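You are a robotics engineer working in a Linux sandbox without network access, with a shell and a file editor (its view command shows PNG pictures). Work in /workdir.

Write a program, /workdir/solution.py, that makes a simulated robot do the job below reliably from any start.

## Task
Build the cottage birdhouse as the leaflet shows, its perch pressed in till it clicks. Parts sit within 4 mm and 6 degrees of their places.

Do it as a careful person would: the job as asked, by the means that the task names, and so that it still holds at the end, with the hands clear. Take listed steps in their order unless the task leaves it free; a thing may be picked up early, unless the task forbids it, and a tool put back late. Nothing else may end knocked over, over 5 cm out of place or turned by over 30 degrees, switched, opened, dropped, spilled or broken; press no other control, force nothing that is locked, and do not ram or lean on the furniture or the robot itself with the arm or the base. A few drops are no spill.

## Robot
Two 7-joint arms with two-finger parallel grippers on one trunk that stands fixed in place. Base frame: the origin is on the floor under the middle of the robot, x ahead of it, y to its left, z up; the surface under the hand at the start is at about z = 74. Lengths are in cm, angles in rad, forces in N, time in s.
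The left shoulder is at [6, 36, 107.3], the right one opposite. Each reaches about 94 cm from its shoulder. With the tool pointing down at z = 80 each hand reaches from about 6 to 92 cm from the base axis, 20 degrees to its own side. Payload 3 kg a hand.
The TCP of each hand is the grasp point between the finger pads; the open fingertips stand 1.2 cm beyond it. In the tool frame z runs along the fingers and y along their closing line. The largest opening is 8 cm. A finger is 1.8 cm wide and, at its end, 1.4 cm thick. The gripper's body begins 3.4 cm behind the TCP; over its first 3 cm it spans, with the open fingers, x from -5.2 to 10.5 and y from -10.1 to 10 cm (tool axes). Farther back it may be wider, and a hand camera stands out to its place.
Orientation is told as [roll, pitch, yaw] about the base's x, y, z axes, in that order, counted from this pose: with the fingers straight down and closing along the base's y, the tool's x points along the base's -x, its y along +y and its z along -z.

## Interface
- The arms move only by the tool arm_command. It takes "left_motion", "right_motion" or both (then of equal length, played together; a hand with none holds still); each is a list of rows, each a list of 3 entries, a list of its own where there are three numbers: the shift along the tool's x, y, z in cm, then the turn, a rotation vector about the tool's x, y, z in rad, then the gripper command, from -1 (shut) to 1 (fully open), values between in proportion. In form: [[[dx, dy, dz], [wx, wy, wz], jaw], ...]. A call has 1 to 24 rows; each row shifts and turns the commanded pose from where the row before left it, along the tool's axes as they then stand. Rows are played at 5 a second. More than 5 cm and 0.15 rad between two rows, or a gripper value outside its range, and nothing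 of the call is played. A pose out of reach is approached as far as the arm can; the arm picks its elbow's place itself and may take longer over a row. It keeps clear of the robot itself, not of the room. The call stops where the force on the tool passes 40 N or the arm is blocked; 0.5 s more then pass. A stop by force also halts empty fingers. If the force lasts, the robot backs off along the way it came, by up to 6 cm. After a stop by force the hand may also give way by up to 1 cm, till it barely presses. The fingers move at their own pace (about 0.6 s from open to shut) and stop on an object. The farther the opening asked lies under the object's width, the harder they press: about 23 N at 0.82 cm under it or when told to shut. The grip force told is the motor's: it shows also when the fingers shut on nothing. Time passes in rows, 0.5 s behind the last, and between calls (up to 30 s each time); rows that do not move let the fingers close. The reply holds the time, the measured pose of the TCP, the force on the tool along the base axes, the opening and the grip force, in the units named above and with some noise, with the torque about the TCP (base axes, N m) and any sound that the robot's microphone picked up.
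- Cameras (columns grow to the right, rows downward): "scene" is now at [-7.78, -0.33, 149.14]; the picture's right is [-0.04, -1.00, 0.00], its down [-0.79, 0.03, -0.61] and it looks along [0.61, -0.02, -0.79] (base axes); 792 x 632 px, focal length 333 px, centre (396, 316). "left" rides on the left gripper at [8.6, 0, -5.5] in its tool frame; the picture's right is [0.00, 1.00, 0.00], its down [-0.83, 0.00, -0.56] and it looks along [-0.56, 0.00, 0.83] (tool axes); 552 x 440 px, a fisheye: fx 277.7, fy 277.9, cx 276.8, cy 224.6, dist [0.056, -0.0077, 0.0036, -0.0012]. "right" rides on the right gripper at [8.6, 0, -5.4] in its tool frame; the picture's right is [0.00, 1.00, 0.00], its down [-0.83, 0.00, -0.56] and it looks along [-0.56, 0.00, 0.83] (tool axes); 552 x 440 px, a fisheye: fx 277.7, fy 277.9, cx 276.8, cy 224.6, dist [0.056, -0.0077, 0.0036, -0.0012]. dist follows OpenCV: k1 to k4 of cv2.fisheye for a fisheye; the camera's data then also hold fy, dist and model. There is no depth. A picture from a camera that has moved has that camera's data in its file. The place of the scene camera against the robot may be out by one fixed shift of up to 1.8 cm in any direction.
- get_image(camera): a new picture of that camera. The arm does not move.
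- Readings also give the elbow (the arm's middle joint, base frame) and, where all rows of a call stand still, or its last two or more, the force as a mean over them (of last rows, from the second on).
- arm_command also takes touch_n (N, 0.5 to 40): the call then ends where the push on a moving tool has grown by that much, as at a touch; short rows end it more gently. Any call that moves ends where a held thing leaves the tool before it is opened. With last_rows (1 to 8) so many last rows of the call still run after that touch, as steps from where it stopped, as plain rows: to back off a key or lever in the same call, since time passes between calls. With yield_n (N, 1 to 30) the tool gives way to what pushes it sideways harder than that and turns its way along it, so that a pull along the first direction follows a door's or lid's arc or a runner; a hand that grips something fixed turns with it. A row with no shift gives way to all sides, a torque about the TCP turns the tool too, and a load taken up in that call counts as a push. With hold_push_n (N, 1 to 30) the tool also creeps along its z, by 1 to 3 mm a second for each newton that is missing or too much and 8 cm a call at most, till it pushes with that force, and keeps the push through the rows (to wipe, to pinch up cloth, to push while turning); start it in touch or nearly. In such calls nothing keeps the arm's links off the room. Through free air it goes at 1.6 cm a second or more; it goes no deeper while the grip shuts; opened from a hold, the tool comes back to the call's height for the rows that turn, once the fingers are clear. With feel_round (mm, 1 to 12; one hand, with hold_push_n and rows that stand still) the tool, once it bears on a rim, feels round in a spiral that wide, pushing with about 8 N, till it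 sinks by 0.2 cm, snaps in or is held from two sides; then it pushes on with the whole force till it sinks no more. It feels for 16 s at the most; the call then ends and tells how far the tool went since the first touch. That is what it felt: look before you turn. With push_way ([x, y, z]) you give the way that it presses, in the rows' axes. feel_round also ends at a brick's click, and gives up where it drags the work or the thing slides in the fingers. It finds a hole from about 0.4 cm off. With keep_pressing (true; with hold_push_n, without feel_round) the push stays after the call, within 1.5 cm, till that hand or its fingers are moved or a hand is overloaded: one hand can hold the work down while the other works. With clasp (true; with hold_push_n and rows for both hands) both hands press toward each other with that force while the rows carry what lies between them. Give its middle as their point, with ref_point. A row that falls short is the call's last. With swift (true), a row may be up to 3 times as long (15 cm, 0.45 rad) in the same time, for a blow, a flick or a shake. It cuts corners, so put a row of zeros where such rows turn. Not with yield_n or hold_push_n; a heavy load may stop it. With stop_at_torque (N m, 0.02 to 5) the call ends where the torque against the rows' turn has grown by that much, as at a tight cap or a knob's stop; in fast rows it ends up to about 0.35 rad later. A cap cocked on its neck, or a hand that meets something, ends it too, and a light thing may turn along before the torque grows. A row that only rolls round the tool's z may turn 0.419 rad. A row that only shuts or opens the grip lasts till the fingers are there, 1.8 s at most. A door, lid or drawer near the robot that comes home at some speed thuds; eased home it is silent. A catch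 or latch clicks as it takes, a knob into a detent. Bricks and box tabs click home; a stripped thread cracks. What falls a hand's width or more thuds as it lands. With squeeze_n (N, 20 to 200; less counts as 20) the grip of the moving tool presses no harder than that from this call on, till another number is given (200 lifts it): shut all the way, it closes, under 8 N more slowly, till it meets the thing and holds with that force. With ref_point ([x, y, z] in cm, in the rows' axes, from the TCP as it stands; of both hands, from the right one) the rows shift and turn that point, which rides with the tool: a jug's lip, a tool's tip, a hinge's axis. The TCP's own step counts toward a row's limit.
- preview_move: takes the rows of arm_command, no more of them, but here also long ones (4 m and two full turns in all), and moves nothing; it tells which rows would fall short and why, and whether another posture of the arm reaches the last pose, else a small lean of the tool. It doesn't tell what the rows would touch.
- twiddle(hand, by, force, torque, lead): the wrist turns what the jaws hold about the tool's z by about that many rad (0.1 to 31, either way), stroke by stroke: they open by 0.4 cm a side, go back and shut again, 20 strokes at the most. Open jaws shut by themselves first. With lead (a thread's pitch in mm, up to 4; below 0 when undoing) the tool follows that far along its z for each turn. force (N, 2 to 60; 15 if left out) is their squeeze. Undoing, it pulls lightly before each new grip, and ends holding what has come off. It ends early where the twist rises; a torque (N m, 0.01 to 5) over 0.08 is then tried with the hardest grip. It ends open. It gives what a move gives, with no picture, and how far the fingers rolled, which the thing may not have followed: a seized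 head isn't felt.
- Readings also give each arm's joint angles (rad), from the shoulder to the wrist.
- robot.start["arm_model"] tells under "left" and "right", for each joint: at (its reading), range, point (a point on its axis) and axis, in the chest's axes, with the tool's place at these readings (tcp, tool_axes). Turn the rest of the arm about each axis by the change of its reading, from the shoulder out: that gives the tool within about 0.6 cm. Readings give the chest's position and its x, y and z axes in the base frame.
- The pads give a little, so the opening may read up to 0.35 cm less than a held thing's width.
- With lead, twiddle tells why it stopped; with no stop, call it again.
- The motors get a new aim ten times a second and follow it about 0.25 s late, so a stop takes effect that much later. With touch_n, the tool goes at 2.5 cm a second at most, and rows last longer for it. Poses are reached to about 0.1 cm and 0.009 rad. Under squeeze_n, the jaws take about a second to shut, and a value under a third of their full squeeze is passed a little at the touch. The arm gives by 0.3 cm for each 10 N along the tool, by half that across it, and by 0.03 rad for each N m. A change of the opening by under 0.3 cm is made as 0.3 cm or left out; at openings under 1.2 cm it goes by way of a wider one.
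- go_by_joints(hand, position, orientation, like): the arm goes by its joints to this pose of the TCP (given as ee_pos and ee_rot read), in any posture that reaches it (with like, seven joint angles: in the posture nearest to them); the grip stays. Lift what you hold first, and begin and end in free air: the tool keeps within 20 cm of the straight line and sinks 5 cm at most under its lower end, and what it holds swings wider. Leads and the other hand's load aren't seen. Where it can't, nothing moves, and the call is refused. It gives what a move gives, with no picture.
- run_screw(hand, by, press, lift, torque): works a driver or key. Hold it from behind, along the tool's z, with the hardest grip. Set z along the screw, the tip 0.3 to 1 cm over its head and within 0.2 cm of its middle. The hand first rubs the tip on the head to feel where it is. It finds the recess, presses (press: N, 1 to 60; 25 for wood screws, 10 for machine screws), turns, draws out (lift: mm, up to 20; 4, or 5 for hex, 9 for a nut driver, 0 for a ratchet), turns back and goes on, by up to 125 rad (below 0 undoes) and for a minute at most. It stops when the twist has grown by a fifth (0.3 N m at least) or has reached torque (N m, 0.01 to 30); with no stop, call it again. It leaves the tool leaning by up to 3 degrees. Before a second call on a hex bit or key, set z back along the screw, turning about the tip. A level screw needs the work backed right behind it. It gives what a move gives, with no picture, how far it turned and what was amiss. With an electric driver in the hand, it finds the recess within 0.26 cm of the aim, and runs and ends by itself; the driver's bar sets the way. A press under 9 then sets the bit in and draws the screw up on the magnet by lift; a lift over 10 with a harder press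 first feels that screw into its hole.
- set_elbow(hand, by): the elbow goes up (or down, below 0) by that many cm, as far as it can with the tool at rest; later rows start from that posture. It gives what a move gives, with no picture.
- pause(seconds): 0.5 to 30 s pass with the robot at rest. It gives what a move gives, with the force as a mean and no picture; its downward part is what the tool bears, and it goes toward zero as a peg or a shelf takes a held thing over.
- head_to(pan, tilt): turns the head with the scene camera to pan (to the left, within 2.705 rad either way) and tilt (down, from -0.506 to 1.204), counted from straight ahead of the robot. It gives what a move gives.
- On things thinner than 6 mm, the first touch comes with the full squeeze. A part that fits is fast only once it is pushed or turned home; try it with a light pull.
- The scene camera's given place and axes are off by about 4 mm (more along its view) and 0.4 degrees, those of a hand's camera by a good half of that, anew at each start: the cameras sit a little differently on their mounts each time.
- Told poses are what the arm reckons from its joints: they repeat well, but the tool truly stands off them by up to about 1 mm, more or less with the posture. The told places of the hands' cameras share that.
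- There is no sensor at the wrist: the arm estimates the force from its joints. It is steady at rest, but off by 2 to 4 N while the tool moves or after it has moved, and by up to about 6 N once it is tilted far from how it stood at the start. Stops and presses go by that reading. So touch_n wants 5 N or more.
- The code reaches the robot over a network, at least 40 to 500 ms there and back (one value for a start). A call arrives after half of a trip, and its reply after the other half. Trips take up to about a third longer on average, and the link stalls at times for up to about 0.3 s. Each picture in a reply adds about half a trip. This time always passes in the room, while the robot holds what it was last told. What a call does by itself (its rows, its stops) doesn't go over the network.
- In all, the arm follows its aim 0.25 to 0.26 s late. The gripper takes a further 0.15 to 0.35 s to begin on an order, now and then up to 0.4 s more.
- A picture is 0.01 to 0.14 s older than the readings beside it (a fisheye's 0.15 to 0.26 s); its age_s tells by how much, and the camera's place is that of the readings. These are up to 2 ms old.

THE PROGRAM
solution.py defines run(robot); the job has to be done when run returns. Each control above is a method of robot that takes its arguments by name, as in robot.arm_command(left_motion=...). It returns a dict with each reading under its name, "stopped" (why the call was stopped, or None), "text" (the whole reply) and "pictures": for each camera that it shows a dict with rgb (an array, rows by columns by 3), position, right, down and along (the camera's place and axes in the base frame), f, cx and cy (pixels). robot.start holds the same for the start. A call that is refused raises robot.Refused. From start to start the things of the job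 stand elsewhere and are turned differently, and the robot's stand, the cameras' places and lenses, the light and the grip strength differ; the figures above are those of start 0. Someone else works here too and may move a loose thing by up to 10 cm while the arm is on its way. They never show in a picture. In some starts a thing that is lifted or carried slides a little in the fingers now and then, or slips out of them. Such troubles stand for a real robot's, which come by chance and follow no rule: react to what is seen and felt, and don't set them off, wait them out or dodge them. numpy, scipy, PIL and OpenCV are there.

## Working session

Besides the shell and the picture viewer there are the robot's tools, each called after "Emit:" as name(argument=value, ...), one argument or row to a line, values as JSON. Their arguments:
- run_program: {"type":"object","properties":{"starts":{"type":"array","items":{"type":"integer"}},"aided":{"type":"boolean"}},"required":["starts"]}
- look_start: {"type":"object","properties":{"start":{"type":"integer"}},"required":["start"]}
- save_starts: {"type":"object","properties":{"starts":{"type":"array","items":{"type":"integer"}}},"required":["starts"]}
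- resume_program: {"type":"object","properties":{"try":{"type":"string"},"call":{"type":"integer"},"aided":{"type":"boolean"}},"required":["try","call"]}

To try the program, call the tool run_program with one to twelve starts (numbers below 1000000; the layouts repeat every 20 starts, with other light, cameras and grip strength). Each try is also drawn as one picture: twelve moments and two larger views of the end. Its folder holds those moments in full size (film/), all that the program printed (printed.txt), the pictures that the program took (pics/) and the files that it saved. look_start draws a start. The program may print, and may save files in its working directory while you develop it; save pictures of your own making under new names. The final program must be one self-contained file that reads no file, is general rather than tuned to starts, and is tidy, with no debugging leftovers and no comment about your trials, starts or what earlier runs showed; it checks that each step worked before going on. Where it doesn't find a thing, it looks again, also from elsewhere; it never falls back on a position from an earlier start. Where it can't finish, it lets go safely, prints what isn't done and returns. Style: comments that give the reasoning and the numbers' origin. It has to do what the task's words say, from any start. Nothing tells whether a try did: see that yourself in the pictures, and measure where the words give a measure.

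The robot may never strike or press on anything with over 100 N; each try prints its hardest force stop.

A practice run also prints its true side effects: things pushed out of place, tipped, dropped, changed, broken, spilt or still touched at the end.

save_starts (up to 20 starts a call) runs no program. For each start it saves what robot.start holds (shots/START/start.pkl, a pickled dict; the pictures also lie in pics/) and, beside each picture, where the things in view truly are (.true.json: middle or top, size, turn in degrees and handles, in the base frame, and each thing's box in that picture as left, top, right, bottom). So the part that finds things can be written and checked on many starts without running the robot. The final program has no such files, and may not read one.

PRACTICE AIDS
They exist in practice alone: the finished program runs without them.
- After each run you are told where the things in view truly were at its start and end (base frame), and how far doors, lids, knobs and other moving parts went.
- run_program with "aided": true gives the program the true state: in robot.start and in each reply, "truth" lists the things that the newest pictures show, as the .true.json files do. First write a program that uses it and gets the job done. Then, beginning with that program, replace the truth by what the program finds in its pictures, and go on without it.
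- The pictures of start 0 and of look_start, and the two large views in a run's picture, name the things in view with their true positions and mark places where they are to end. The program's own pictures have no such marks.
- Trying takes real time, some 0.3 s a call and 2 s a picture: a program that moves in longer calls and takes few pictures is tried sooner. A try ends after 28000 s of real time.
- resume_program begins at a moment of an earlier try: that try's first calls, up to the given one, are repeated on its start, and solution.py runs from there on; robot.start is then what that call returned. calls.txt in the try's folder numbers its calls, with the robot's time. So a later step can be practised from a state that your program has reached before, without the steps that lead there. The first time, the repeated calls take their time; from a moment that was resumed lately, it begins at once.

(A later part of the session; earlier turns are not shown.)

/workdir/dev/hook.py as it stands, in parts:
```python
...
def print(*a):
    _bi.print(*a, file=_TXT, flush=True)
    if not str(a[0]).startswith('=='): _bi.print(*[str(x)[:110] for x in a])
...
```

Emit:
run_program(
  starts=[383,384,385,386,387,388,389,390,391,392,393,394],
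)

```text
start 383: the program ran to its end; ended at 1428 s after 705 calls; force stops 0; side effects: none; picture: runs/050_start383/film.png
truly, at the start (base frame, cm): birdhouse base middle [61.3, -14.0, 75.1], turned 91.0 degrees; nest plug middle [52.1, -34.3, 75.5], turned -153.0 degrees; seed cake middle [54.2, -54.2, 75.5], turned 38.0 degrees; corner post middle [46.3, 34.1, 80.8], turned -107.0 degrees; corner post middle [51.9, 32.4, 80.8], turned -107.0 degrees; corner post middle [57.4, 30.7, 80.8], turned -107.0 degrees; corner post middle [63.0, 29.0, 80.8], turned -107.0 degrees; window wall middle [46.9, 15.5, 80.3], turned -104.0 degrees; window wall middle [52.8, 14.0, 80.3], turned -104.0 degrees; entrance wall middle [58.1, 12.7, 82.9], turned -104.0 degrees; gable wall middle [64.1, 11.2, 82.9], turned -104.0 degrees; picket fence middle [38.0, -33.7, 77.4], turned -89.0 degrees; picket fence middle [43.2, -33.7, 77.4], turned -89.0 degrees; birdhouse roof middle [69.2, -41.6, 79.0], turned -162.0 degrees; carved finch middle [43.9, -3.1, 74.9], turned -100.0 degrees; perch middle [39.7, -13.0, 74.6], turned -79.0 degrees
truly, at the end (base frame, cm): birdhouse base middle [53.2, -7.1, 75.1], turned -90.0 degrees; seed cake middle [45.5, -7.2, 76.3], turned 115.0 degrees; corner post middle [60.7, -12.5, 80.8], turned -179.0 degrees; corner post middle [50.7, -12.6, 80.8], turned 180.0 degrees; corner post middle [50.6, -1.6, 80.8], turned -179.0 degrees; window wall middle [55.7, -12.6, 81.7], turned 180.0 degrees; entrance wall middle [50.2, -7.1, 84.3], turned -89.0 degrees; picket fence middle [44.9, -13.2, 77.6], turned 91.0 degrees; picket fence middle [44.9, -1.2, 77.6], turned 90.0 degrees; birdhouse roof middle [55.8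, -7.1, 90.0], turned -90.0 degrees; carved finch middle [55.7, -6.7, 96.4], turned -89.0 degrees; perch middle [48.0, -7.2, 82.2], turned -89.0 degrees; trim rack middle [40.6, -37.0, 75.0], turned -89.0 degrees; post rack middle [54.6, 31.4, 75.1], turned -107.0 degrees
base: the base is not where it should be
The birdhouse is built.

start 384: the program ran to its end; ended at 1751 s after 987 calls; force stops 0; side effects: none; picture: runs/050_start384/film.png
truly, at the start (base frame, cm): birdhouse base middle [65.0, -4.3, 75.1], turned -33.0 degrees; nest plug middle [46.6, -39.9, 75.5], turned -77.0 degrees; seed cake middle [40.0, -34.8, 75.5], turned 83.0 degrees; corner post middle [50.4, 47.5, 80.8], turned -113.0 degrees; corner post middle [55.7, 45.3, 80.8], turned -113.0 degrees; corner post middle [61.1, 43.0, 80.8], turned -113.0 degrees; corner post middle [66.4, 40.8, 80.8], turned -113.0 degrees; window wall middle [42.3, 25.5, 80.3], turned -84.0 degrees; window wall middle [48.2, 26.1, 80.3], turned -84.0 degrees; entrance wall middle [53.8, 26.7, 82.9], turned -84.0 degrees; gable wall middle [59.9, 27.4, 82.9], turned -84.0 degrees; picket fence middle [37.9, -20.0, 77.4], turned -81.0 degrees; picket fence middle [43.0, -19.2, 77.4], turned -81.0 degrees; birdhouse roof middle [75.1, -33.3, 79.0], turned -72.0 degrees; carved finch middle [54.4, -27.3, 74.9], turned 137.0 degrees; perch middle [45.1, -5.1, 74.6], turned -81.0 degrees
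truly, at the end (base frame, cm): birdhouse base middle [53.7, -0.9, 75.1], turned -89.0 degrees; nest plug middle [56.1, -0.8, 76.3], turned -14.0 degrees; seed cake middle [46.1, -0.9, 76.3], turned 162.0 degrees; corner post middle [61.2, -6.3, 80.8], turned -179.0 degrees; corner post middle [61.1, 4.7, 80.8], turned -180.0 degrees; corner post middle [51.2, -6.4, 80.8], turned -179.0 degrees; corner post middle [51.1, 4.6, 80.8], turned 91.0 degrees; window wall middle [56.2, -6.3, 81.7], turned -180.0 degrees; window wall middle [56.0, 4.7, 81.7], turned -179.0 degrees; entrance wall middle [50.7, -0.8, 84.3], turned -89.0 degrees; gable wall middle [61.1, -0.7, 84.3], turned -89.0 degrees; picket fence middle [45.5, -7.0, 77.6], turned -89.0 degrees; picket fence middle [45.3, 5.0, 77.6], turned -90.0 degrees; birdhouse roof middle [56.2, -0.8, 90.0], turned -89.0 degrees; carved finch middle [56.1, -0.4, 96.4], turned -90.0 degrees; perch middle [48.4, -0.9, 82.2], turned -89.0 degrees
window wall 1: the window wall does not go in
The birdhouse is built.

start 385: the program ran to its end; ended at 1434 s after 627 calls; force stops 0; side effects: none; picture: runs/050_start385/film.png
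truly, at the start (base frame, cm): birdhouse base middle [65.0, -7.9, 75.1], turned 76.0 degrees; nest plug middle [56.3, -56.9, 75.5], turned -176.0 degrees; seed cake middle [74.4, -54.3, 75.5], turned 148.0 degrees; corner post middle [43.0, 31.4, 80.8], turned -72.0 degrees; corner post middle [48.5, 33.2, 80.8], turned -72.0 degrees; corner post middle [54.0, 34.9, 80.8], turned -72.0 degrees; corner post middle [59.6, 36.7, 80.8], turned -72.0 degrees; window wall middle [54.5, 18.3, 80.3], turned -88.0 degrees; window wall middle [60.5, 18.5, 80.3], turned -88.0 degrees; entrance wall middle [66.0, 18.6, 82.9], turned -88.0 degrees; gable wall middle [72.2, 18.8, 82.9], turned -88.0 degrees; picket fence middle [48.5, -30.4, 77.4], turned -105.0 degrees; picket fence middle [53.5, -31.7, 77.4], turned -105.0 degrees; birdhouse roof middle [70.5, -35.2, 79.0], turned 114.0 degrees; carved finch middle [54.2, -49.9, 74.9], turned 82.0 degrees; perch middle [47.6, -17.7, 74.6], turned -70.0 degrees
truly, at the end (base frame, cm): birdhouse base middle [53.1, -0.9, 75.1], turned -90.0 degrees; nest plug middle [55.6, -0.9, 76.3], turned -72.0 degrees; seed cake middle [45.4, -1.0, 76.3], turned -148.0 degrees; corner post middle [60.6, -6.5, 80.8], turned -179.0 degrees; corner post middle [60.6, 4.6, 80.8], turned 178.0 degrees; corner post middle [50.6, -6.4, 80.8], turned 177.0 degrees; corner post middle [50.6, 4.5, 80.8], turned -178.0 degrees; window wall middle [55.6, -6.4, 81.7], turned -180.0 degrees; window wall middle [55.6, 4.6, 81.7], turned -180.0 degrees; entrance wall middle [50.1, -0.9, 84.3], turned -90.0 degrees; gable wall middle [60.5, -0.9, 84.3], turned -90.0 degrees; picket fence middle [44.8, -7.0, 77.6], turned 90.0 degrees; picket fence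 middle [44.8, 5.0, 77.6], turned -90.0 degrees; birdhouse roof middle [55.5, -0.9, 90.0], turned 90.0 degrees; carved finch middle [55.5, -0.6, 96.4], turned -89.0 degrees; perch middle [47.9, -1.0, 82.2], turned -90.0 degrees
The birdhouse is built.

start 386: the program ran to its end; ended at 1308 s after 601 calls; force stops 0; side effects: none; picture: runs/050_start386/film.png
truly, at the start (base frame, cm): birdhouse base middle [57.9, 8.6, 75.1], turned -93.0 degrees; nest plug middle [53.3, -47.2, 75.5], turned -28.0 degrees; seed cake middle [43.9, -45.5, 75.5], turned -138.0 degrees; corner post middle [50.7, 44.5, 80.8], turned -83.0 degrees; corner post middle [56.4, 45.3, 80.8], turned -83.0 degrees; corner post middle [62.2, 46.0, 80.8], turned -83.0 degrees; corner post middle [67.9, 46.7, 80.8], turned -83.0 degrees; window wall middle [56.8, 31.2, 80.3], turned -89.0 degrees; window wall middle [62.8, 31.4, 80.3], turned -89.0 degrees; entrance wall middle [68.4, 31.5, 82.9], turned -89.0 degrees; gable wall middle [74.6, 31.6, 82.9], turned -89.0 degrees; picket fence middle [44.0, -19.2, 77.4], turned -91.0 degrees; picket fence middle [49.2, -19.2, 77.4], turned -91.0 degrees; birdhouse roof middle [72.2, -17.8, 79.0], turned -109.0 degrees; carved finch middle [53.6, -28.5, 74.9], turned 58.0 degrees; perch middle [53.2, -5.2, 74.6], turned -65.0 degrees
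truly, at the end (base frame, cm): birdhouse base middle [53.0, -1.0, 75.1], turned -90.0 degrees; nest plug middle [55.5, -1.0, 76.3], turned -20.0 degrees; seed cake middle [45.3, -1.0, 76.3], turned -45.0 degrees; corner post middle [60.5, -6.6, 80.8], turned -180.0 degrees; corner post middle [60.6, 4.4, 80.8], turned 178.0 degrees; corner post middle [50.5, -6.5, 80.8], turned 178.0 degrees; corner post middle [50.6, 4.5, 80.8], turned -91.0 degrees; window wall middle [55.5, -6.6, 81.7], turned 179.0 degrees; window wall middle [55.6, 4.5, 81.7], turned 179.0 degrees; entrance wall middle [50.1, -1.0, 84.3], turned -90.0 degrees; gable wall middle [60.5, -1.1, 84.3], turned -90.0 degrees; picket fence middle [44.7, -7.0, 77.6], turned -91.0 degrees; picket fence middle [44.7, 5.0, 77.6], turned -90.0 degrees; birdhouse roof middle [55.6, -1.0, 90.0], turned -91.0 degrees; carved finch middle [55.6, -0.6, 96.4], turned -91.0 degrees; perch middle [47.8, -0.9, 82.2], turned -90.0 degrees
The birdhouse is built.

start 387: the program ran to its end; ended at 1288 s after 638 calls; force stops 0; side effects: none; picture: runs/050_start387/film.png
truly, at the start (base frame, cm): birdhouse base middle [66.7, 4.7, 75.1], turned -90.0 degrees; nest plug middle [59.7, -48.5, 75.5], turned 77.0 degrees; seed cake middle [46.0, -42.0, 75.5], turned -78.0 degrees; corner post middle [54.8, 38.7, 80.8], turned -69.0 degrees; corner post middle [60.2, 40.8, 80.8], turned -69.0 degrees; corner post middle [65.6, 43.0, 80.8], turned -69.0 degrees; corner post middle [71.0, 45.1, 80.8], turned -69.0 degrees; window wall middle [61.8, 26.1, 80.3], turned -94.0 degrees; window wall middle [67.7, 25.7, 80.3], turned -94.0 degrees; entrance wall middle [73.3, 25.3, 82.9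], turned -94.0 degrees; gable wall middle [79.4, 25.0, 82.9], turned -94.0 degrees; picket fence middle [47.3, -25.4, 77.4], turned -76.0 degrees; picket fence middle [52.4, -24.1, 77.4], turned -76.0 degrees; birdhouse roof middle [69.1, -22.3, 79.0], turned 6.0 degrees; carved finch middle [51.3, -5.9, 74.9], turned -119.0 degrees; perch middle [61.9, -9.2, 74.6], turned -107.0 degrees
truly, at the end (base frame, cm): birdhouse base middle [55.3, -1.0, 75.1], turned -90.0 degrees; seed cake middle [47.5, -1.1, 76.3], turned -3.0 degrees; corner post middle [62.8, -6.5, 80.8], turned -178.0 degrees; corner post middle [52.8, -6.5, 80.8], turned 178.0 degrees; corner post middle [52.8, 4.5, 80.8], turned -178.0 degrees; window wall middle [57.7, -6.5, 81.7], turned 179.0 degrees; entrance wall middle [52.3, -1.0, 84.3], turned -90.0 degrees; picket fence middle [46.9, -7.0, 77.6], turned 90.0 degrees; picket fence middle [47.0, 5.0, 77.6], turned -90.0 degrees; birdhouse roof middle [57.9, -1.0, 90.0], turned -90.0 degrees; carved finch middle [57.8, -0.6, 96.4], turned -90.0 degrees; perch middle [50.1, -1.0, 82.2], turned -90.0 degrees; post rack middle [62.9, 41.9, 75.1], turned -69.0 degrees; trim rack middle [50.7, -27.9, 75.0], turned -76.0 degrees
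The birdhouse is built.

start 388: the program ran to its end; ended at 1242 s after 609 calls; force stops 0; side effects: none; picture: runs/050_start388/film.png
truly, at the start (base frame, cm): birdhouse base middle [60.3, -5.3, 75.1], turned -166.0 degrees; nest plug middle [61.0, -51.2, 75.5], turned 18.0 degrees; seed cake middle [42.9, -60.9, 75.5], turned -121.0 degrees; corner post middle [41.6, 40.1, 80.8], turned -114.0 degrees; corner post middle [46.9, 37.8, 80.8], turned -114.0 degrees; corner post middle [52.2, 35.4, 80.8], turned -114.0 degrees; corner post middle [57.5, 33.0, 80.8], turned -114.0 degrees; window wall middle [49.6, 18.2, 80.3], turned -80.0 degrees; window wall middle [55.5, 19.3, 80.3], turned -80.0 degrees; entrance wall middle [61.0, 20.2, 82.9], turned -80.0 degrees; gable wall middle [67.1, 21.3, 82.9], turned -80.0 degrees; picket fence middle [44.0, -32.1, 77.4], turned -125.0 degrees; picket fence middle [48.3, -35.1, 77.4], turned -125.0 degrees; birdhouse roof middle [73.8, -33.2, 79.0], turned 3.0 degrees; carved finch middle [40.8, -2.7, 74.9], turned 51.0 degrees; perch middle [38.7, -14.5, 74.6], turned -61.0 degrees
truly, at the end (base frame, cm): birdhouse base middle [52.9, -1.1, 75.1], turned -90.0 degrees; nest plug middle [55.5, -1.0, 76.3], turned 75.0 degrees; seed cake middle [45.2, -1.1, 76.3], turned -132.0 degrees; corner post middle [60.4, -6.5, 80.8], turned -178.0 degrees; corner post middle [60.4, 4.5, 80.8], turned 179.0 degrees; corner post middle [50.4, -6.5, 80.8], turned -180.0 degrees; corner post middle [50.4, 4.5, 80.8], turned -179.0 degrees; window wall middle [55.4, -6.6, 81.7], turned 180.0 degrees; window wall middle [55.4, 4.5, 81.7], turned -180.0 degrees; entrance wall middle [49.9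, -1.1, 84.3], turned -90.0 degrees; gable wall middle [60.4, -1.1, 84.3], turned -90.0 degrees; picket fence middle [44.6, -7.0, 77.6], turned 90.0 degrees; picket fence middle [44.6, 4.9, 77.6], turned 90.0 degrees; birdhouse roof middle [55.4, -1.1, 90.0], turned -90.0 degrees; carved finch middle [55.4, -0.7, 96.4], turned -90.0 degrees; perch middle [47.7, -1.1, 82.2], turned -90.0 degrees
The birdhouse is built.

start 389: the program ran to its end; ended at 1353 s after 660 calls; force stops 0; side effects: none; picture: runs/050_start389/film.png
truly, at the start (base frame, cm): birdhouse base middle [66.2, -7.6, 75.1], turned -83.0 degrees; nest plug middle [55.1, -48.3, 75.5], turned 112.0 degrees; seed cake middle [43.4, -46.6, 75.5], turned 138.0 degrees; corner post middle [53.8, 39.3, 80.8], turned -107.0 degrees; corner post middle [59.4, 37.7, 80.8], turned -107.0 degrees; corner post middle [64.9, 36.0, 80.8], turned -107.0 degrees; corner post middle [70.5, 34.3, 80.8], turned -107.0 degrees; window wall middle [52.8, 16.3, 80.3], turned -83.0 degrees; window wall middle [58.8, 17.0, 80.3], turned -83.0 degrees; entrance wall middle [64.3, 17.7, 82.9], turned -83.0 degrees; gable wall middle [70.4, 18.4, 82.9], turned -83.0 degrees; picket fence middle [54.4, -28.7, 77.4], turned -119.0 degrees; picket fence middle [58.9, -31.3, 77.4], turned -119.0 degrees; birdhouse roof middle [77.9, -31.8, 79.0], turned -109.0 degrees; carved finch middle [79.1, -47.7, 74.9], turned -31.0 degrees; perch middle [41.9, -9.3, 74.6], turned -111.0 degrees
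truly, at the end (base frame, cm): birdhouse base middle [53.6, -3.0, 75.1], turned -90.0 degrees; nest plug middle [56.1, -2.9, 76.3], turned 178.0 degrees; seed cake middle [46.0, -3.0, 76.3], turned 136.0 degrees; corner post middle [61.1, -8.4, 80.8], turned -180.0 degrees; corner post middle [61.0, 2.6, 80.8], turned -180.0 degrees; corner post middle [51.1, -8.5, 80.8], turned -180.0 degrees; corner post middle [51.0, 2.5, 80.8], turned -180.0 degrees; window wall middle [56.0, -8.4, 81.7], turned 180.0 degrees; window wall middle [56.0, 2.5, 81.7], turned -180.0 degrees; entrance wall middle [50.5, -3.0, 84.3], turned -90.0 degrees; gable wall middle [61.1, -2.9, 84.3], turned -90.0 degrees; picket fence middle [45.3, -9.0, 77.6], turned 90.0 degrees; picket fence middle [45.3, 3.0, 77.6], turned 90.0 degrees; birdhouse roof middle [56.0, -3.0, 90.0], turned -90.0 degrees; carved finch middle [56.0, -2.5, 96.4], turned -90.0 degrees; perch middle [48.3, -3.0, 82.2], turned -90.0 degrees
roof: the roof has slipped out of the fingers
The birdhouse is built.

start 390: the program ran to its end; ended at 1246 s after 606 calls; force stops 0; side effects: none; picture: runs/050_start390/film.png
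truly, at the start (base frame, cm): birdhouse base middle [66.0, -1.8, 75.1], turned -103.0 degrees; nest plug middle [60.8, -52.3, 75.5], turned 88.0 degrees; seed cake middle [43.2, -47.4, 75.5], turned -7.0 degrees; corner post middle [39.2, 33.1, 80.8], turned -72.0 degrees; corner post middle [44.7, 34.8, 80.8], turned -72.0 degrees; corner post middle [50.3, 36.6, 80.8], turned -72.0 degrees; corner post middle [55.8, 38.3, 80.8], turned -72.0 degrees; window wall middle [44.1, 20.1, 80.3], turned -88.0 degrees; window wall middle [50.1, 20.4, 80.3], turned -88.0 degrees; entrance wall middle [55.7, 20.6, 82.9], turned -88.0 degrees; gable wall middle [61.8, 20.9, 82.9], turned -88.0 degrees; picket fence middle [40.2, -31.1, 77.4], turned -88.0 degrees; picket fence middle [45.4, -30.9, 77.4], turned -88.0 degrees; birdhouse roof middle [62.7, -29.1, 79.0], turned 117.0 degrees; carved finch middle [46.1, -43.9, 75.8], turned -77.0 degrees; perch middle [40.0, -16.7, 74.6], turned -84.0 degrees
truly, at the end (base frame, cm): birdhouse base middle [55.6, -0.8, 75.1], turned -90.0 degrees; nest plug middle [58.1, -0.8, 76.3], turned 154.0 degrees; seed cake middle [47.8, -0.9, 76.3], turned -145.0 degrees; corner post middle [53.0, 4.7, 80.8], turned -90.0 degrees; corner post middle [53.1, -6.3, 80.8], turned -180.0 degrees; corner post middle [63.0, 4.7, 80.8], turned -180.0 degrees; corner post middle [63.1, -6.3, 80.8], turned -180.0 degrees; window wall middle [58.0, -6.3, 81.7], turned 180.0 degrees; window wall middle [57.9, 4.7, 81.7], turned -180.0 degrees; entrance wall middle [52.6, -0.8, 84.3], turned -89.0 degrees; gable wall middle [63.1, -0.7, 84.3], turned -90.0 degrees; picket fence middle [47.3, -6.9, 77.6], turned 90.0 degrees; picket fence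 middle [47.2, 5.1, 77.6], turned -90.0 degrees; birdhouse roof middle [58.2, -0.7, 90.0], turned 90.0 degrees; carved finch middle [58.2, -0.3, 96.4], turned -89.0 degrees; perch middle [50.3, -0.8, 82.2], turned -89.0 degrees
The birdhouse is built.

start 391: the program ran to its end; ended at 1283 s after 585 calls; force stops 0; side effects: none; picture: runs/050_start391/film.png
truly, at the start (base frame, cm): birdhouse base middle [57.5, -8.5, 75.1], turned -90.0 degrees; nest plug middle [52.3, -26.2, 75.5], turned 147.0 degrees; seed cake middle [48.0, -60.6, 75.5], turned 116.0 degrees; corner post middle [41.0, 28.1, 80.8], turned -81.0 degrees; corner post middle [46.7, 29.1, 80.8], turned -81.0 degrees; corner post middle [52.4, 30.0, 80.8], turned -81.0 degrees; corner post middle [58.2, 30.9, 80.8], turned -81.0 degrees; window wall middle [44.8, 14.1, 80.3], turned -86.0 degrees; window wall middle [50.7, 14.5, 80.3], turned -86.0 degrees; entrance wall middle [56.3, 14.8, 82.9], turned -86.0 degrees; gable wall middle [62.4, 15.2, 82.9], turned -86.0 degrees; picket fence middle [41.6, -39.3, 77.4], turned -99.0 degrees; picket fence middle [46.7, -40.1, 77.4], turned -99.0 degrees; birdhouse roof middle [73.4, -39.6, 79.0], turned -16.0 degrees; carved finch middle [31.3, -50.9, 74.9], turned -28.0 degrees; perch middle [39.9, -19.5, 74.6], turned -112.0 degrees
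truly, at the end (base frame, cm): birdhouse base middle [53.0, -5.0, 75.1], turned -90.0 degrees; nest plug middle [55.4, -5.0, 76.3], turned 150.0 degrees; seed cake middle [45.3, -5.2, 76.3], turned 138.0 degrees; corner post middle [60.6, -10.5, 80.8], turned -179.0 degrees; corner post middle [60.5, 0.6, 80.8], turned 179.0 degrees; corner post middle [50.5, -10.5, 80.8], turned 179.0 degrees; corner post middle [50.5, 0.5, 80.8], turned -180.0 degrees; window wall middle [55.6, -10.5, 81.7], turned -180.0 degrees; window wall middle [55.5, 0.5, 81.7], turned -180.0 degrees; entrance wall middle [50.0, -5.0, 84.3], turned -90.0 degrees; gable wall middle [60.5, -4.9, 84.3], turned -90.0 degrees; picket fence middle [44.7, -11.1, 77.6], turned 90.0 degrees; picket fence middle [44.7, 0.9, 77.6], turned 91.0 degrees; birdhouse roof middle [55.4, -4.9, 90.0], turned -90.0 degrees; carved finch middle [55.4, -4.5, 96.4], turned -89.0 degrees; perch middle [47.8, -5.0, 82.2], turned -90.0 degrees
The birdhouse is built.

start 392: the program ran to its end; ended at 1652 s after 728 calls; force stops 0; side effects: none; picture: runs/050_start392/film.png
truly, at the start (base frame, cm): birdhouse base middle [58.9, 6.2, 75.1], turned 107.0 degrees; nest plug middle [64.3, -36.6, 75.5], turned 147.0 degrees; seed cake middle [40.3, -36.7, 75.5], turned 92.0 degrees; corner post middle [49.4, 48.0, 80.8], turned -101.0 degrees; corner post middle [55.1, 46.9, 80.8], turned -101.0 degrees; corner post middle [60.8, 45.8, 80.8], turned -101.0 degrees; corner post middle [66.5, 44.8, 80.8], turned -101.0 degrees; window wall middle [49.4, 29.3, 80.3], turned -83.0 degrees; window wall middle [55.4, 30.0, 80.3], turned -83.0 degrees; entrance wall middle [60.9, 30.6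, 82.9], turned -83.0 degrees; gable wall middle [67.0, 31.3, 82.9], turned -83.0 degrees; picket fence middle [49.5, -28.0, 77.4], turned -78.0 degrees; picket fence middle [54.6, -26.9, 77.4], turned -78.0 degrees; birdhouse roof middle [80.4, -22.2, 79.0], turned -158.0 degrees; carved finch middle [56.3, -12.3, 74.9], turned -118.0 degrees; perch middle [47.5, -12.4, 74.6], turned -101.0 degrees
truly, at the end (base frame, cm): birdhouse base middle [53.3, 3.0, 75.1], turned -90.0 degrees; nest plug middle [55.7, 2.9, 76.3], turned -175.0 degrees; seed cake middle [45.5, 2.9, 76.3], turned 171.0 degrees; corner post middle [50.8, 8.5, 80.8], turned -179.0 degrees; corner post middle [50.8, -2.5, 80.8], turned 179.0 degrees; corner post middle [60.8, 8.5, 80.8], turned 178.0 degrees; corner post middle [60.8, -2.5, 80.8], turned -88.0 degrees; window wall middle [55.7, -2.5, 81.7], turned 179.0 degrees; window wall middle [55.7, 8.5, 81.7], turned -180.0 degrees; entrance wall middle [50.3, 3.0, 84.3], turned -90.0 degrees; gable wall middle [60.8, 3.0, 84.3], turned -90.0 degrees; picket fence middle [45.0, -2.9, 77.6], turned 90.0 degrees; picket fence middle [45.0, 9.0, 77.6], turned 90.0 degrees; birdhouse roof middle [55.9, 3.0, 90.0], turned 90.0 degrees; carved finch middle [55.9, 3.4, 96.4], turned -90.0 degrees; perch middle [48.1, 3.0, 82.2], turned -90.0 degrees
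The birdhouse is built.

start 393: the program ran to its end; ended at 1242 s after 629 calls; force stops 0; side effects: none; picture: runs/050_start393/film.png
truly, at the start (base frame, cm): birdhouse base middle [72.4, -7.3, 75.1], turned -25.0 degrees; nest plug middle [49.7, -48.0, 75.5], turned 79.0 degrees; seed cake middle [43.4, -56.8, 75.5], turned 92.0 degrees; corner post middle [54.7, 36.2, 80.8], turned -91.0 degrees; corner post middle [60.5, 36.1, 80.8], turned -91.0 degrees; corner post middle [66.3, 36.0, 80.8], turned -91.0 degrees; corner post middle [72.1, 35.9, 80.8], turned -91.0 degrees; window wall middle [59.4, 16.9, 80.3], turned -78.0 degrees; window wall middle [65.2, 18.2, 80.3], turned -78.0 degrees; entrance wall middle [70.6, 19.4, 82.9], turned -78.0 degrees; gable wall middle [76.7, 20.7, 82.9], turned -78.0 degrees; picket fence middle [46.1, -30.8, 77.4], turned -111.0 degrees; picket fence middle [51.0, -32.7, 77.4], turned -111.0 degrees; birdhouse roof middle [72.5, -35.8, 79.0], turned 144.0 degrees; carved finch middle [44.5, -11.8, 74.9], turned -177.0 degrees; perch middle [53.8, -10.2, 74.6], turned -116.0 degrees
truly, at the end (base frame, cm): birdhouse base middle [53.2, -3.0, 75.1], turned -90.0 degrees; nest plug middle [55.7, -3.0, 76.3], turned 117.0 degrees; seed cake middle [45.5, -3.0, 76.3], turned 110.0 degrees; corner post middle [60.7, -8.5, 80.8], turned -180.0 degrees; corner post middle [60.8, 2.5, 80.8], turned 178.0 degrees; corner post middle [50.7, -8.5, 80.8], turned 180.0 degrees; corner post middle [50.7, 2.5, 80.8], turned 180.0 degrees; window wall middle [55.7, -8.5, 81.7], turned 180.0 degrees; window wall middle [55.7, 2.5, 81.7], turned 180.0 degrees; entrance wall middle [50.2, -2.9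, 84.3], turned -90.0 degrees; gable wall middle [60.7, -3.0, 84.3], turned -90.0 degrees; picket fence middle [44.9, -9.0, 77.6], turned 90.0 degrees; picket fence middle [44.9, 3.0, 77.6], turned 90.0 degrees; birdhouse roof middle [55.8, -3.0, 90.0], turned 89.0 degrees; carved finch middle [55.8, -2.6, 96.4], turned -90.0 degrees; perch middle [48.0, -2.9, 82.2], turned -90.0 degrees
The birdhouse is built.

start 394: the program ran to its end; ended at 1461 s after 668 calls; force stops 0; side effects: none; picture: runs/050_start394/film.png
truly, at the start (base frame, cm): birdhouse base middle [68.1, -7.1, 75.1], turned -5.0 degrees; nest plug middle [42.9, -57.3, 75.5], turned 137.0 degrees; seed cake middle [44.7, -49.5, 75.5], turned -93.0 degrees; corner post middle [44.2, 31.7, 80.8], turned -103.0 degrees; corner post middle [49.8, 30.4, 80.8], turned -103.0 degrees; corner post middle [55.5, 29.1, 80.8], turned -103.0 degrees; corner post middle [61.1, 27.8, 80.8], turned -103.0 degrees; window wall middle [54.1, 13.7, 80.3], turned -83.0 degrees; window wall middle [60.1, 14.4, 80.3], turned -83.0 degrees; entrance wall middle [65.6, 15.1, 82.9], turned -83.0 degrees; gable wall middle [71.7, 15.8, 82.9], turned -83.0 degrees; picket fence middle [54.6, -39.7, 77.4], turned -91.0 degrees; picket fence middle [59.8, -39.8, 77.4], turned -91.0 degrees; birdhouse roof middle [77.6, -50.4, 79.0], turned 65.0 degrees; carved finch middle [71.1, -24.1, 74.9], turned -169.0 degrees; perch middle [50.0, -16.1, 74.6], turned -84.0 degrees
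truly, at the end (base frame, cm): birdhouse base middle [53.3, -4.8, 75.1], turned -90.0 degrees; nest plug middle [55.8, -4.9, 76.3], turned 155.0 degrees; seed cake middle [45.6, -4.9, 76.3], turned -77.0 degrees; corner post middle [60.9, -10.3, 80.8], turned -178.0 degrees; corner post middle [60.8, 0.7, 80.8], turned 178.0 degrees; corner post middle [50.8, -10.3, 80.8], turned 180.0 degrees; corner post middle [50.8, 0.7, 80.8], turned -178.0 degrees; window wall middle [55.8, -10.4, 81.7], turned 180.0 degrees; window wall middle [55.8, 0.7, 81.7], turned 180.0 degrees; entrance wall middle [50.4, -4.8, 84.3], turned -90.0 degrees; gable wall middle [60.9, -4.8, 84.3], turned -90.0 degrees; picket fence middle [45.1, -10.9, 77.6], turned 91.0 degrees; picket fence middle [45.0, 1.1, 77.6], turned 90.0 degrees; birdhouse roof middle [55.9, -4.8, 90.0], turned 90.0 degrees; carved finch middle [56.0, -4.4, 96.4], turned -90.0 degrees; perch middle [48.1, -4.8, 82.2], turned -90.0 degrees
finch: there is no way to take the finch
The birdhouse is built.
```

```bash
cd /workdir; ls runs/050_start384; cat runs/050_start384/printed.txt; tail -5 runs/050_start384/calls.txt; ls runs/050_start384/film | head -30; grep -l "thud" runs/050_start*/* 2>/dev/null
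```

```text
calls.txt
film
film.png
pics
printed.txt
solution.py
window wall 1: the window wall does not go in
The birdhouse is built.
983 1742.3 s arm_command
984 1743.4 s pause
985 1743.5 s get_image
986 1746.8 s arm_command
987 1750.8 s arm_command
00_0s.png
01_56s.png
02_149s.png
03_226s.png
04_328s.png
05_496s.png
06_736s.png
07_907s.png
08_1105s.png
09_1326s.png
10_1601s.png
11_1751s.png
```

View /workdir/runs/050_start383/film.png

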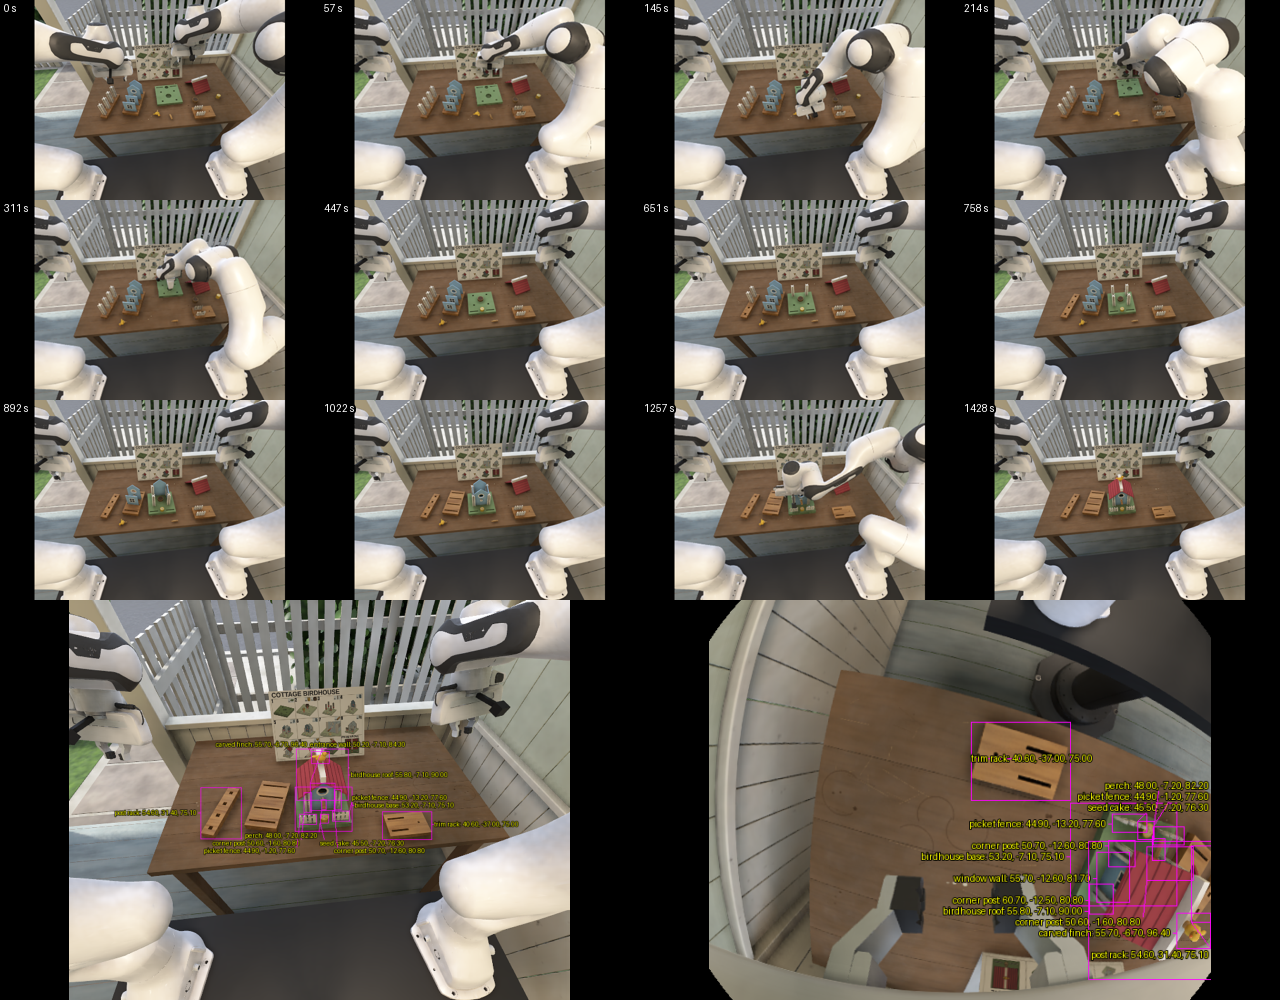

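View /workdir/runs/050_start387/film.png

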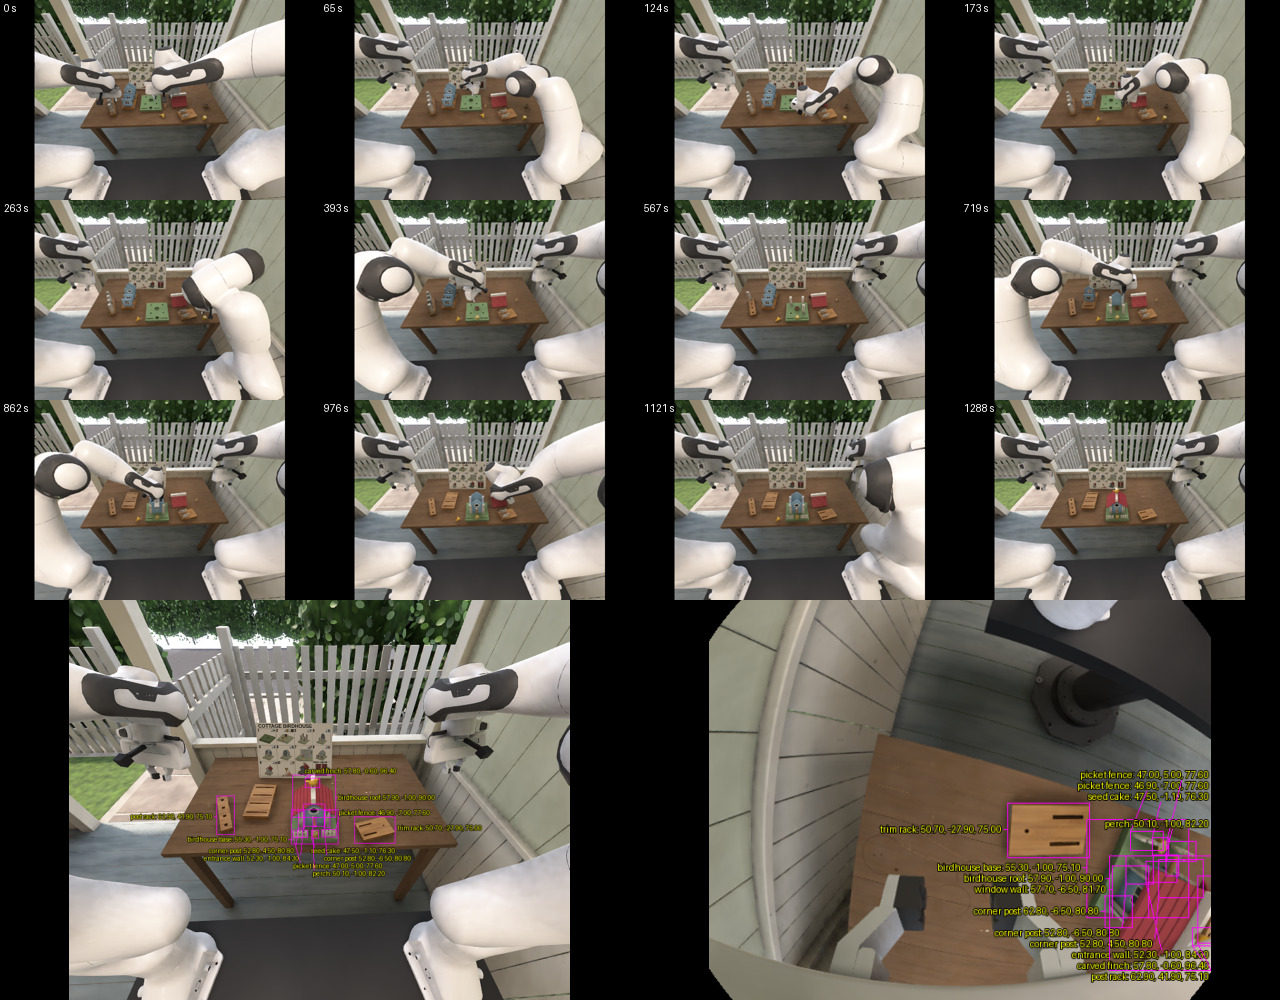

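```bash
cd /workdir && cat > /tmp/chk.py <<'E'
import numpy as np
# end truths as told after run 050: base (x,y,yaw); parts (kind,x,y,z,turn)
R={383:((53.2,-7.1,-90),"cake 45.5 -7.2 76.3 0;post 60.7 -12.5 80.8 -179;post 50.7 -12.6 80.8 180;post 50.6 -1.6 80.8 -179;win 55.7 -12.6 81.7 180;ent 50.2 -7.1 84.3 -89;fen 44.9 -13.2 77.6 91;fen 44.9 -1.2 77.6 90;roof 55.8 -7.1 90 -90;fin 55.7 -6.7 96.4 -89;per 48 -7.2 82.2 -89"),
384:((53.7,-.9,-89),"plug 56.1 -.8 76.3 0;cake 46.1 -.9 76.3 0;post 61.2 -6.3 80.8 -179;post 61.1 4.7 80.8 180;post 51.2 -6.4 80.8 -179;post 51.1 4.6 80.8 91;win 56.2 -6.3 81.7 180;win 56 4.7 81.7 -179;ent 50.7 -.8 84.3 -89;gab 61.1 -.7 84.3 -89;fen 45.5 -7 77.6 -89;fen 45.3 5 77.6 -90;roof 56.2 -.8 90 -89;fin 56.1 -.4 96.4 -90;per 48.4 -.9 82.2 -89"),
385:((53.1,-.9,-90),"plug 55.6 -.9 76.3 0;cake 45.4 -1 76.3 0;post 60.6 -6.5 80.8 -179;post 60.6 4.6 80.8 178;post 50.6 -6.4 80.8 177;post 50.6 4.5 80.8 -178;win 55.6 -6.4 81.7 180;win 55.6 4.6 81.7 180;ent 50.1 -.9 84.3 -90;gab 60.5 -.9 84.3 -90;fen 44.8 -7 77.6 90;fen 44.8 5 77.6 -90;roof 55.5 -.9 90 90;fin 55.5 -.6 96.4 -89;per 47.9 -1 82.2 -90"),
386:((53,-1,-90),"plug 55.5 -1 76.3 0;cake 45.3 -1 76.3 0;post 60.5 -6.6 80.8 180;post 60.6 4.4 80.8 178;post 50.5 -6.5 80.8 178;post 50.6 4.5 80.8 -91;win 55.5 -6.6 81.7 179;win 55.6 4.5 81.7 179;ent 50.1 -1 84.3 -90;gab 60.5 -1.1 84.3 -90;fen 44.7 -7 77.6 -91;fen 44.7 5 77.6 -90;roof 55.6 -1 90 -91;fin 55.6 -.6 96.4 -91;per 47.8 -.9 82.2 -90"),
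387:((55.3,-1,-90),"cake 47.5 -1.1 76.3 0;post 62.8 -6.5 80.8 -178;post 52.8 -6.5 80.8 178;post 52.8 4.5 80.8 -178;win 57.7 -6.5 81.7 179;ent 52.3 -1 84.3 -90;fen 46.9 -7 77.6 90;fen 47 5 77.6 -90;roof 57.9 -1 90 -90;fin 57.8 -.6 96.4 -90;per 50.1 -1 82.2 -90"),
388:((52.9,-1.1,-90),"plug 55.5 -1 76.3 0;cake 45.2 -1.1 76.3 0;post 60.4 -6.5 80.8 -178;post 60.4 4.5 80.8 179;post 50.4 -6.5 80.8 180;post 50.4 4.5 80.8 -179;win 55.4 -6.6 81.7 180;win 55.4 4.5 81.7 180;ent 49.9 -1.1 84.3 -90;gab 60.4 -1.1 84.3 -90;fen 44.6 -7 77.6 90;fen 44.6 4.9 77.6 90;roof 55.4 -1.1 90 -90;fin 55.4 -.7 96.4 -90;per 47.7 -1.1 82.2 -90"),
389:((53.6,-3,-90),"plug 56.1 -2.9 76.3 0;cake 46 -3 76.3 0;post 61.1 -8.4 80.8 180;post 61 2.6 80.8 180;post 51.1 -8.5 80.8 180;post 51 2.5 80.8 180;win 56 -8.4 81.7 180;win 56 2.5 81.7 180;ent 50.5 -3 84.3 -90;gab 61.1 -2.9 84.3 -90;fen 45.3 -9 77.6 90;fen 45.3 3 77.6 90;roof 56 -3 90 -90;fin 56 -2.5 96.4 -90;per 48.3 -3 82.2 -90"),
390:((55.6,-.8,-90),"plug 58.1 -.8 76.3 0;cake 47.8 -.9 76.3 0;post 53 4.7 80.8 -90;post 53.1 -6.3 80.8 180;post 63 4.7 80.8 180;post 63.1 -6.3 80.8 180;win 58 -6.3 81.7 180;win 57.9 4.7 81.7 180;ent 52.6 -.8 84.3 -89;gab 63.1 -.7 84.3 -90;fen 47.3 -6.9 77.6 90;fen 47.2 5.1 77.6 -90;roof 58.2 -.7 90 90;fin 58.2 -.3 96.4 -89;per 50.3 -.8 82.2 -89"),
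391:((53,-5,-90),"plug 55.4 -5 76.3 0;cake 45.3 -5.2 76.3 0;post 60.6 -10.5 80.8 -179;post 60.5 .6 80.8 179;post 50.5 -10.5 80.8 179;post 50.5 .5 80.8 180;win 55.6 -10.5 81.7 180;win 55.5 .5 81.7 180;ent 50 -5 84.3 -90;gab 60.5 -4.9 84.3 -90;fen 44.7 -11.1 77.6 90;fen 44.7 .9 77.6 91;roof 55.4 -4.9 90 -90;fin 55.4 -4.5 96.4 -89;per 47.8 -5 82.2 -90"),
392:((53.3,3,-90),"plug 55.7 2.9 76.3 0;cake 45.5 2.9 76.3 0;post 50.8 8.5 80.8 -179;post 50.8 -2.5 80.8 179;post 60.8 8.5 80.8 178;post 60.8 -2.5 80.8 -88;win 55.7 -2.5 81.7 179;win 55.7 8.5 81.7 180;ent 50.3 3 84.3 -90;gab 60.8 3 84.3 -90;fen 45 -2.9 77.6 90;fen 45 9 77.6 90;roof 55.9 3 90 90;fin 55.9 3.4 96.4 -90;per 48.1 3 82.2 -90"),
393:((53.2,-3,-90),"plug 55.7 -3 76.3 0;cake 45.5 -3 76.3 0;post 60.7 -8.5 80.8 180;post 60.8 2.5 80.8 178;post 50.7 -8.5 80.8 180;post 50.7 2.5 80.8 180;win 55.7 -8.5 81.7 180;win 55.7 2.5 81.7 180;ent 50.2 -2.9 84.3 -90;gab 60.7 -3 84.3 -90;fen 44.9 -9 77.6 90;fen 44.9 3 77.6 90;roof 55.8 -3 90 89;fin 55.8 -2.6 96.4 -90;per 48 -2.9 82.2 -90"),
394:((53.3,-4.8,-90),"plug 55.8 -4.9 76.3 0;cake 45.6 -4.9 76.3 0;post 60.9 -10.3 80.8 -178;post 60.8 .7 80.8 178;post 50.8 -10.3 80.8 180;post 50.8 .7 80.8 -178;win 55.8 -10.4 81.7 180;win 55.8 .7 81.7 180;ent 50.4 -4.8 84.3 -90;gab 60.9 -4.8 84.3 -90;fen 45.1 -10.9 77.6 91;fen 45 1.1 77.6 90;roof 55.9 -4.8 90 90;fin 56 -4.4 96.4 -90;per 48.1 -4.8 82.2 -90")}
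S={'plug':([(0,2.5)],76.3,0,0),'cake':([(0,-7.7)],76.3,0,0),'post':([(x,y) for x in(5.5,-5.5) for y in(7.5,-2.5)],80.8,0,90),
'win':([(5.5,2.5),(-5.5,2.5)],81.7,90,180),'ent':([(0,-3)],84.3,0,360),'gab':([(0,7.5)],84.3,0,180),'fen':([(6,-8.3),(-6,-8.3)],77.6,0,180),
'roof':([(0,2.5)],90,0,180),'fin':([(-.42,2.5)],96.4,0,360),'per':([(0,-5.25)],82.2,0,360)}
for n,((bx,by,a),s) in R.items():
    c,si=np.cos(np.radians(a)),np.sin(np.radians(a)); D=A=0
    for p in s.split(';'):
        k,x,y,z,t=p.split(); x,y,z,t=map(float,(x,y,z,t)); u=(c*(x-bx)+si*(y-by),-si*(x-bx)+c*(y-by)); P,Z,T,per=S[k]
        D=max(D,min(np.linalg.norm([u[0]-q[0],u[1]-q[1],z-Z]) for q in P))
        if per: A=max(A,abs((t-a-T+per/2)%per-per/2))
    print(n,len(s.split(';')),'parts told; worst %.1f mm %.0f deg'%(10*D,A))
E
python3 /tmp/chk.py; diff -q solution.py runs/050_start394/solution.py && echo same
```

```text
383 11 parts told; worst 1.1 mm 1 deg
384 15 parts told; worst 1.7 mm 1 deg
385 15 parts told; worst 1.6 mm 3 deg
386 15 parts told; worst 1.4 mm 2 deg
387 11 parts told; worst 1.4 mm 2 deg
388 15 parts told; worst 1.4 mm 2 deg
389 15 parts told; worst 1.4 mm 0 deg
390 15 parts told; worst 2.0 mm 1 deg
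391 15 parts told; worst 2.0 mm 1 deg
392 15 parts told; worst 1.4 mm 2 deg
393 15 parts told; worst 1.1 mm 2 deg
394 15 parts told; worst 2.0 mm 2 deg
same
```

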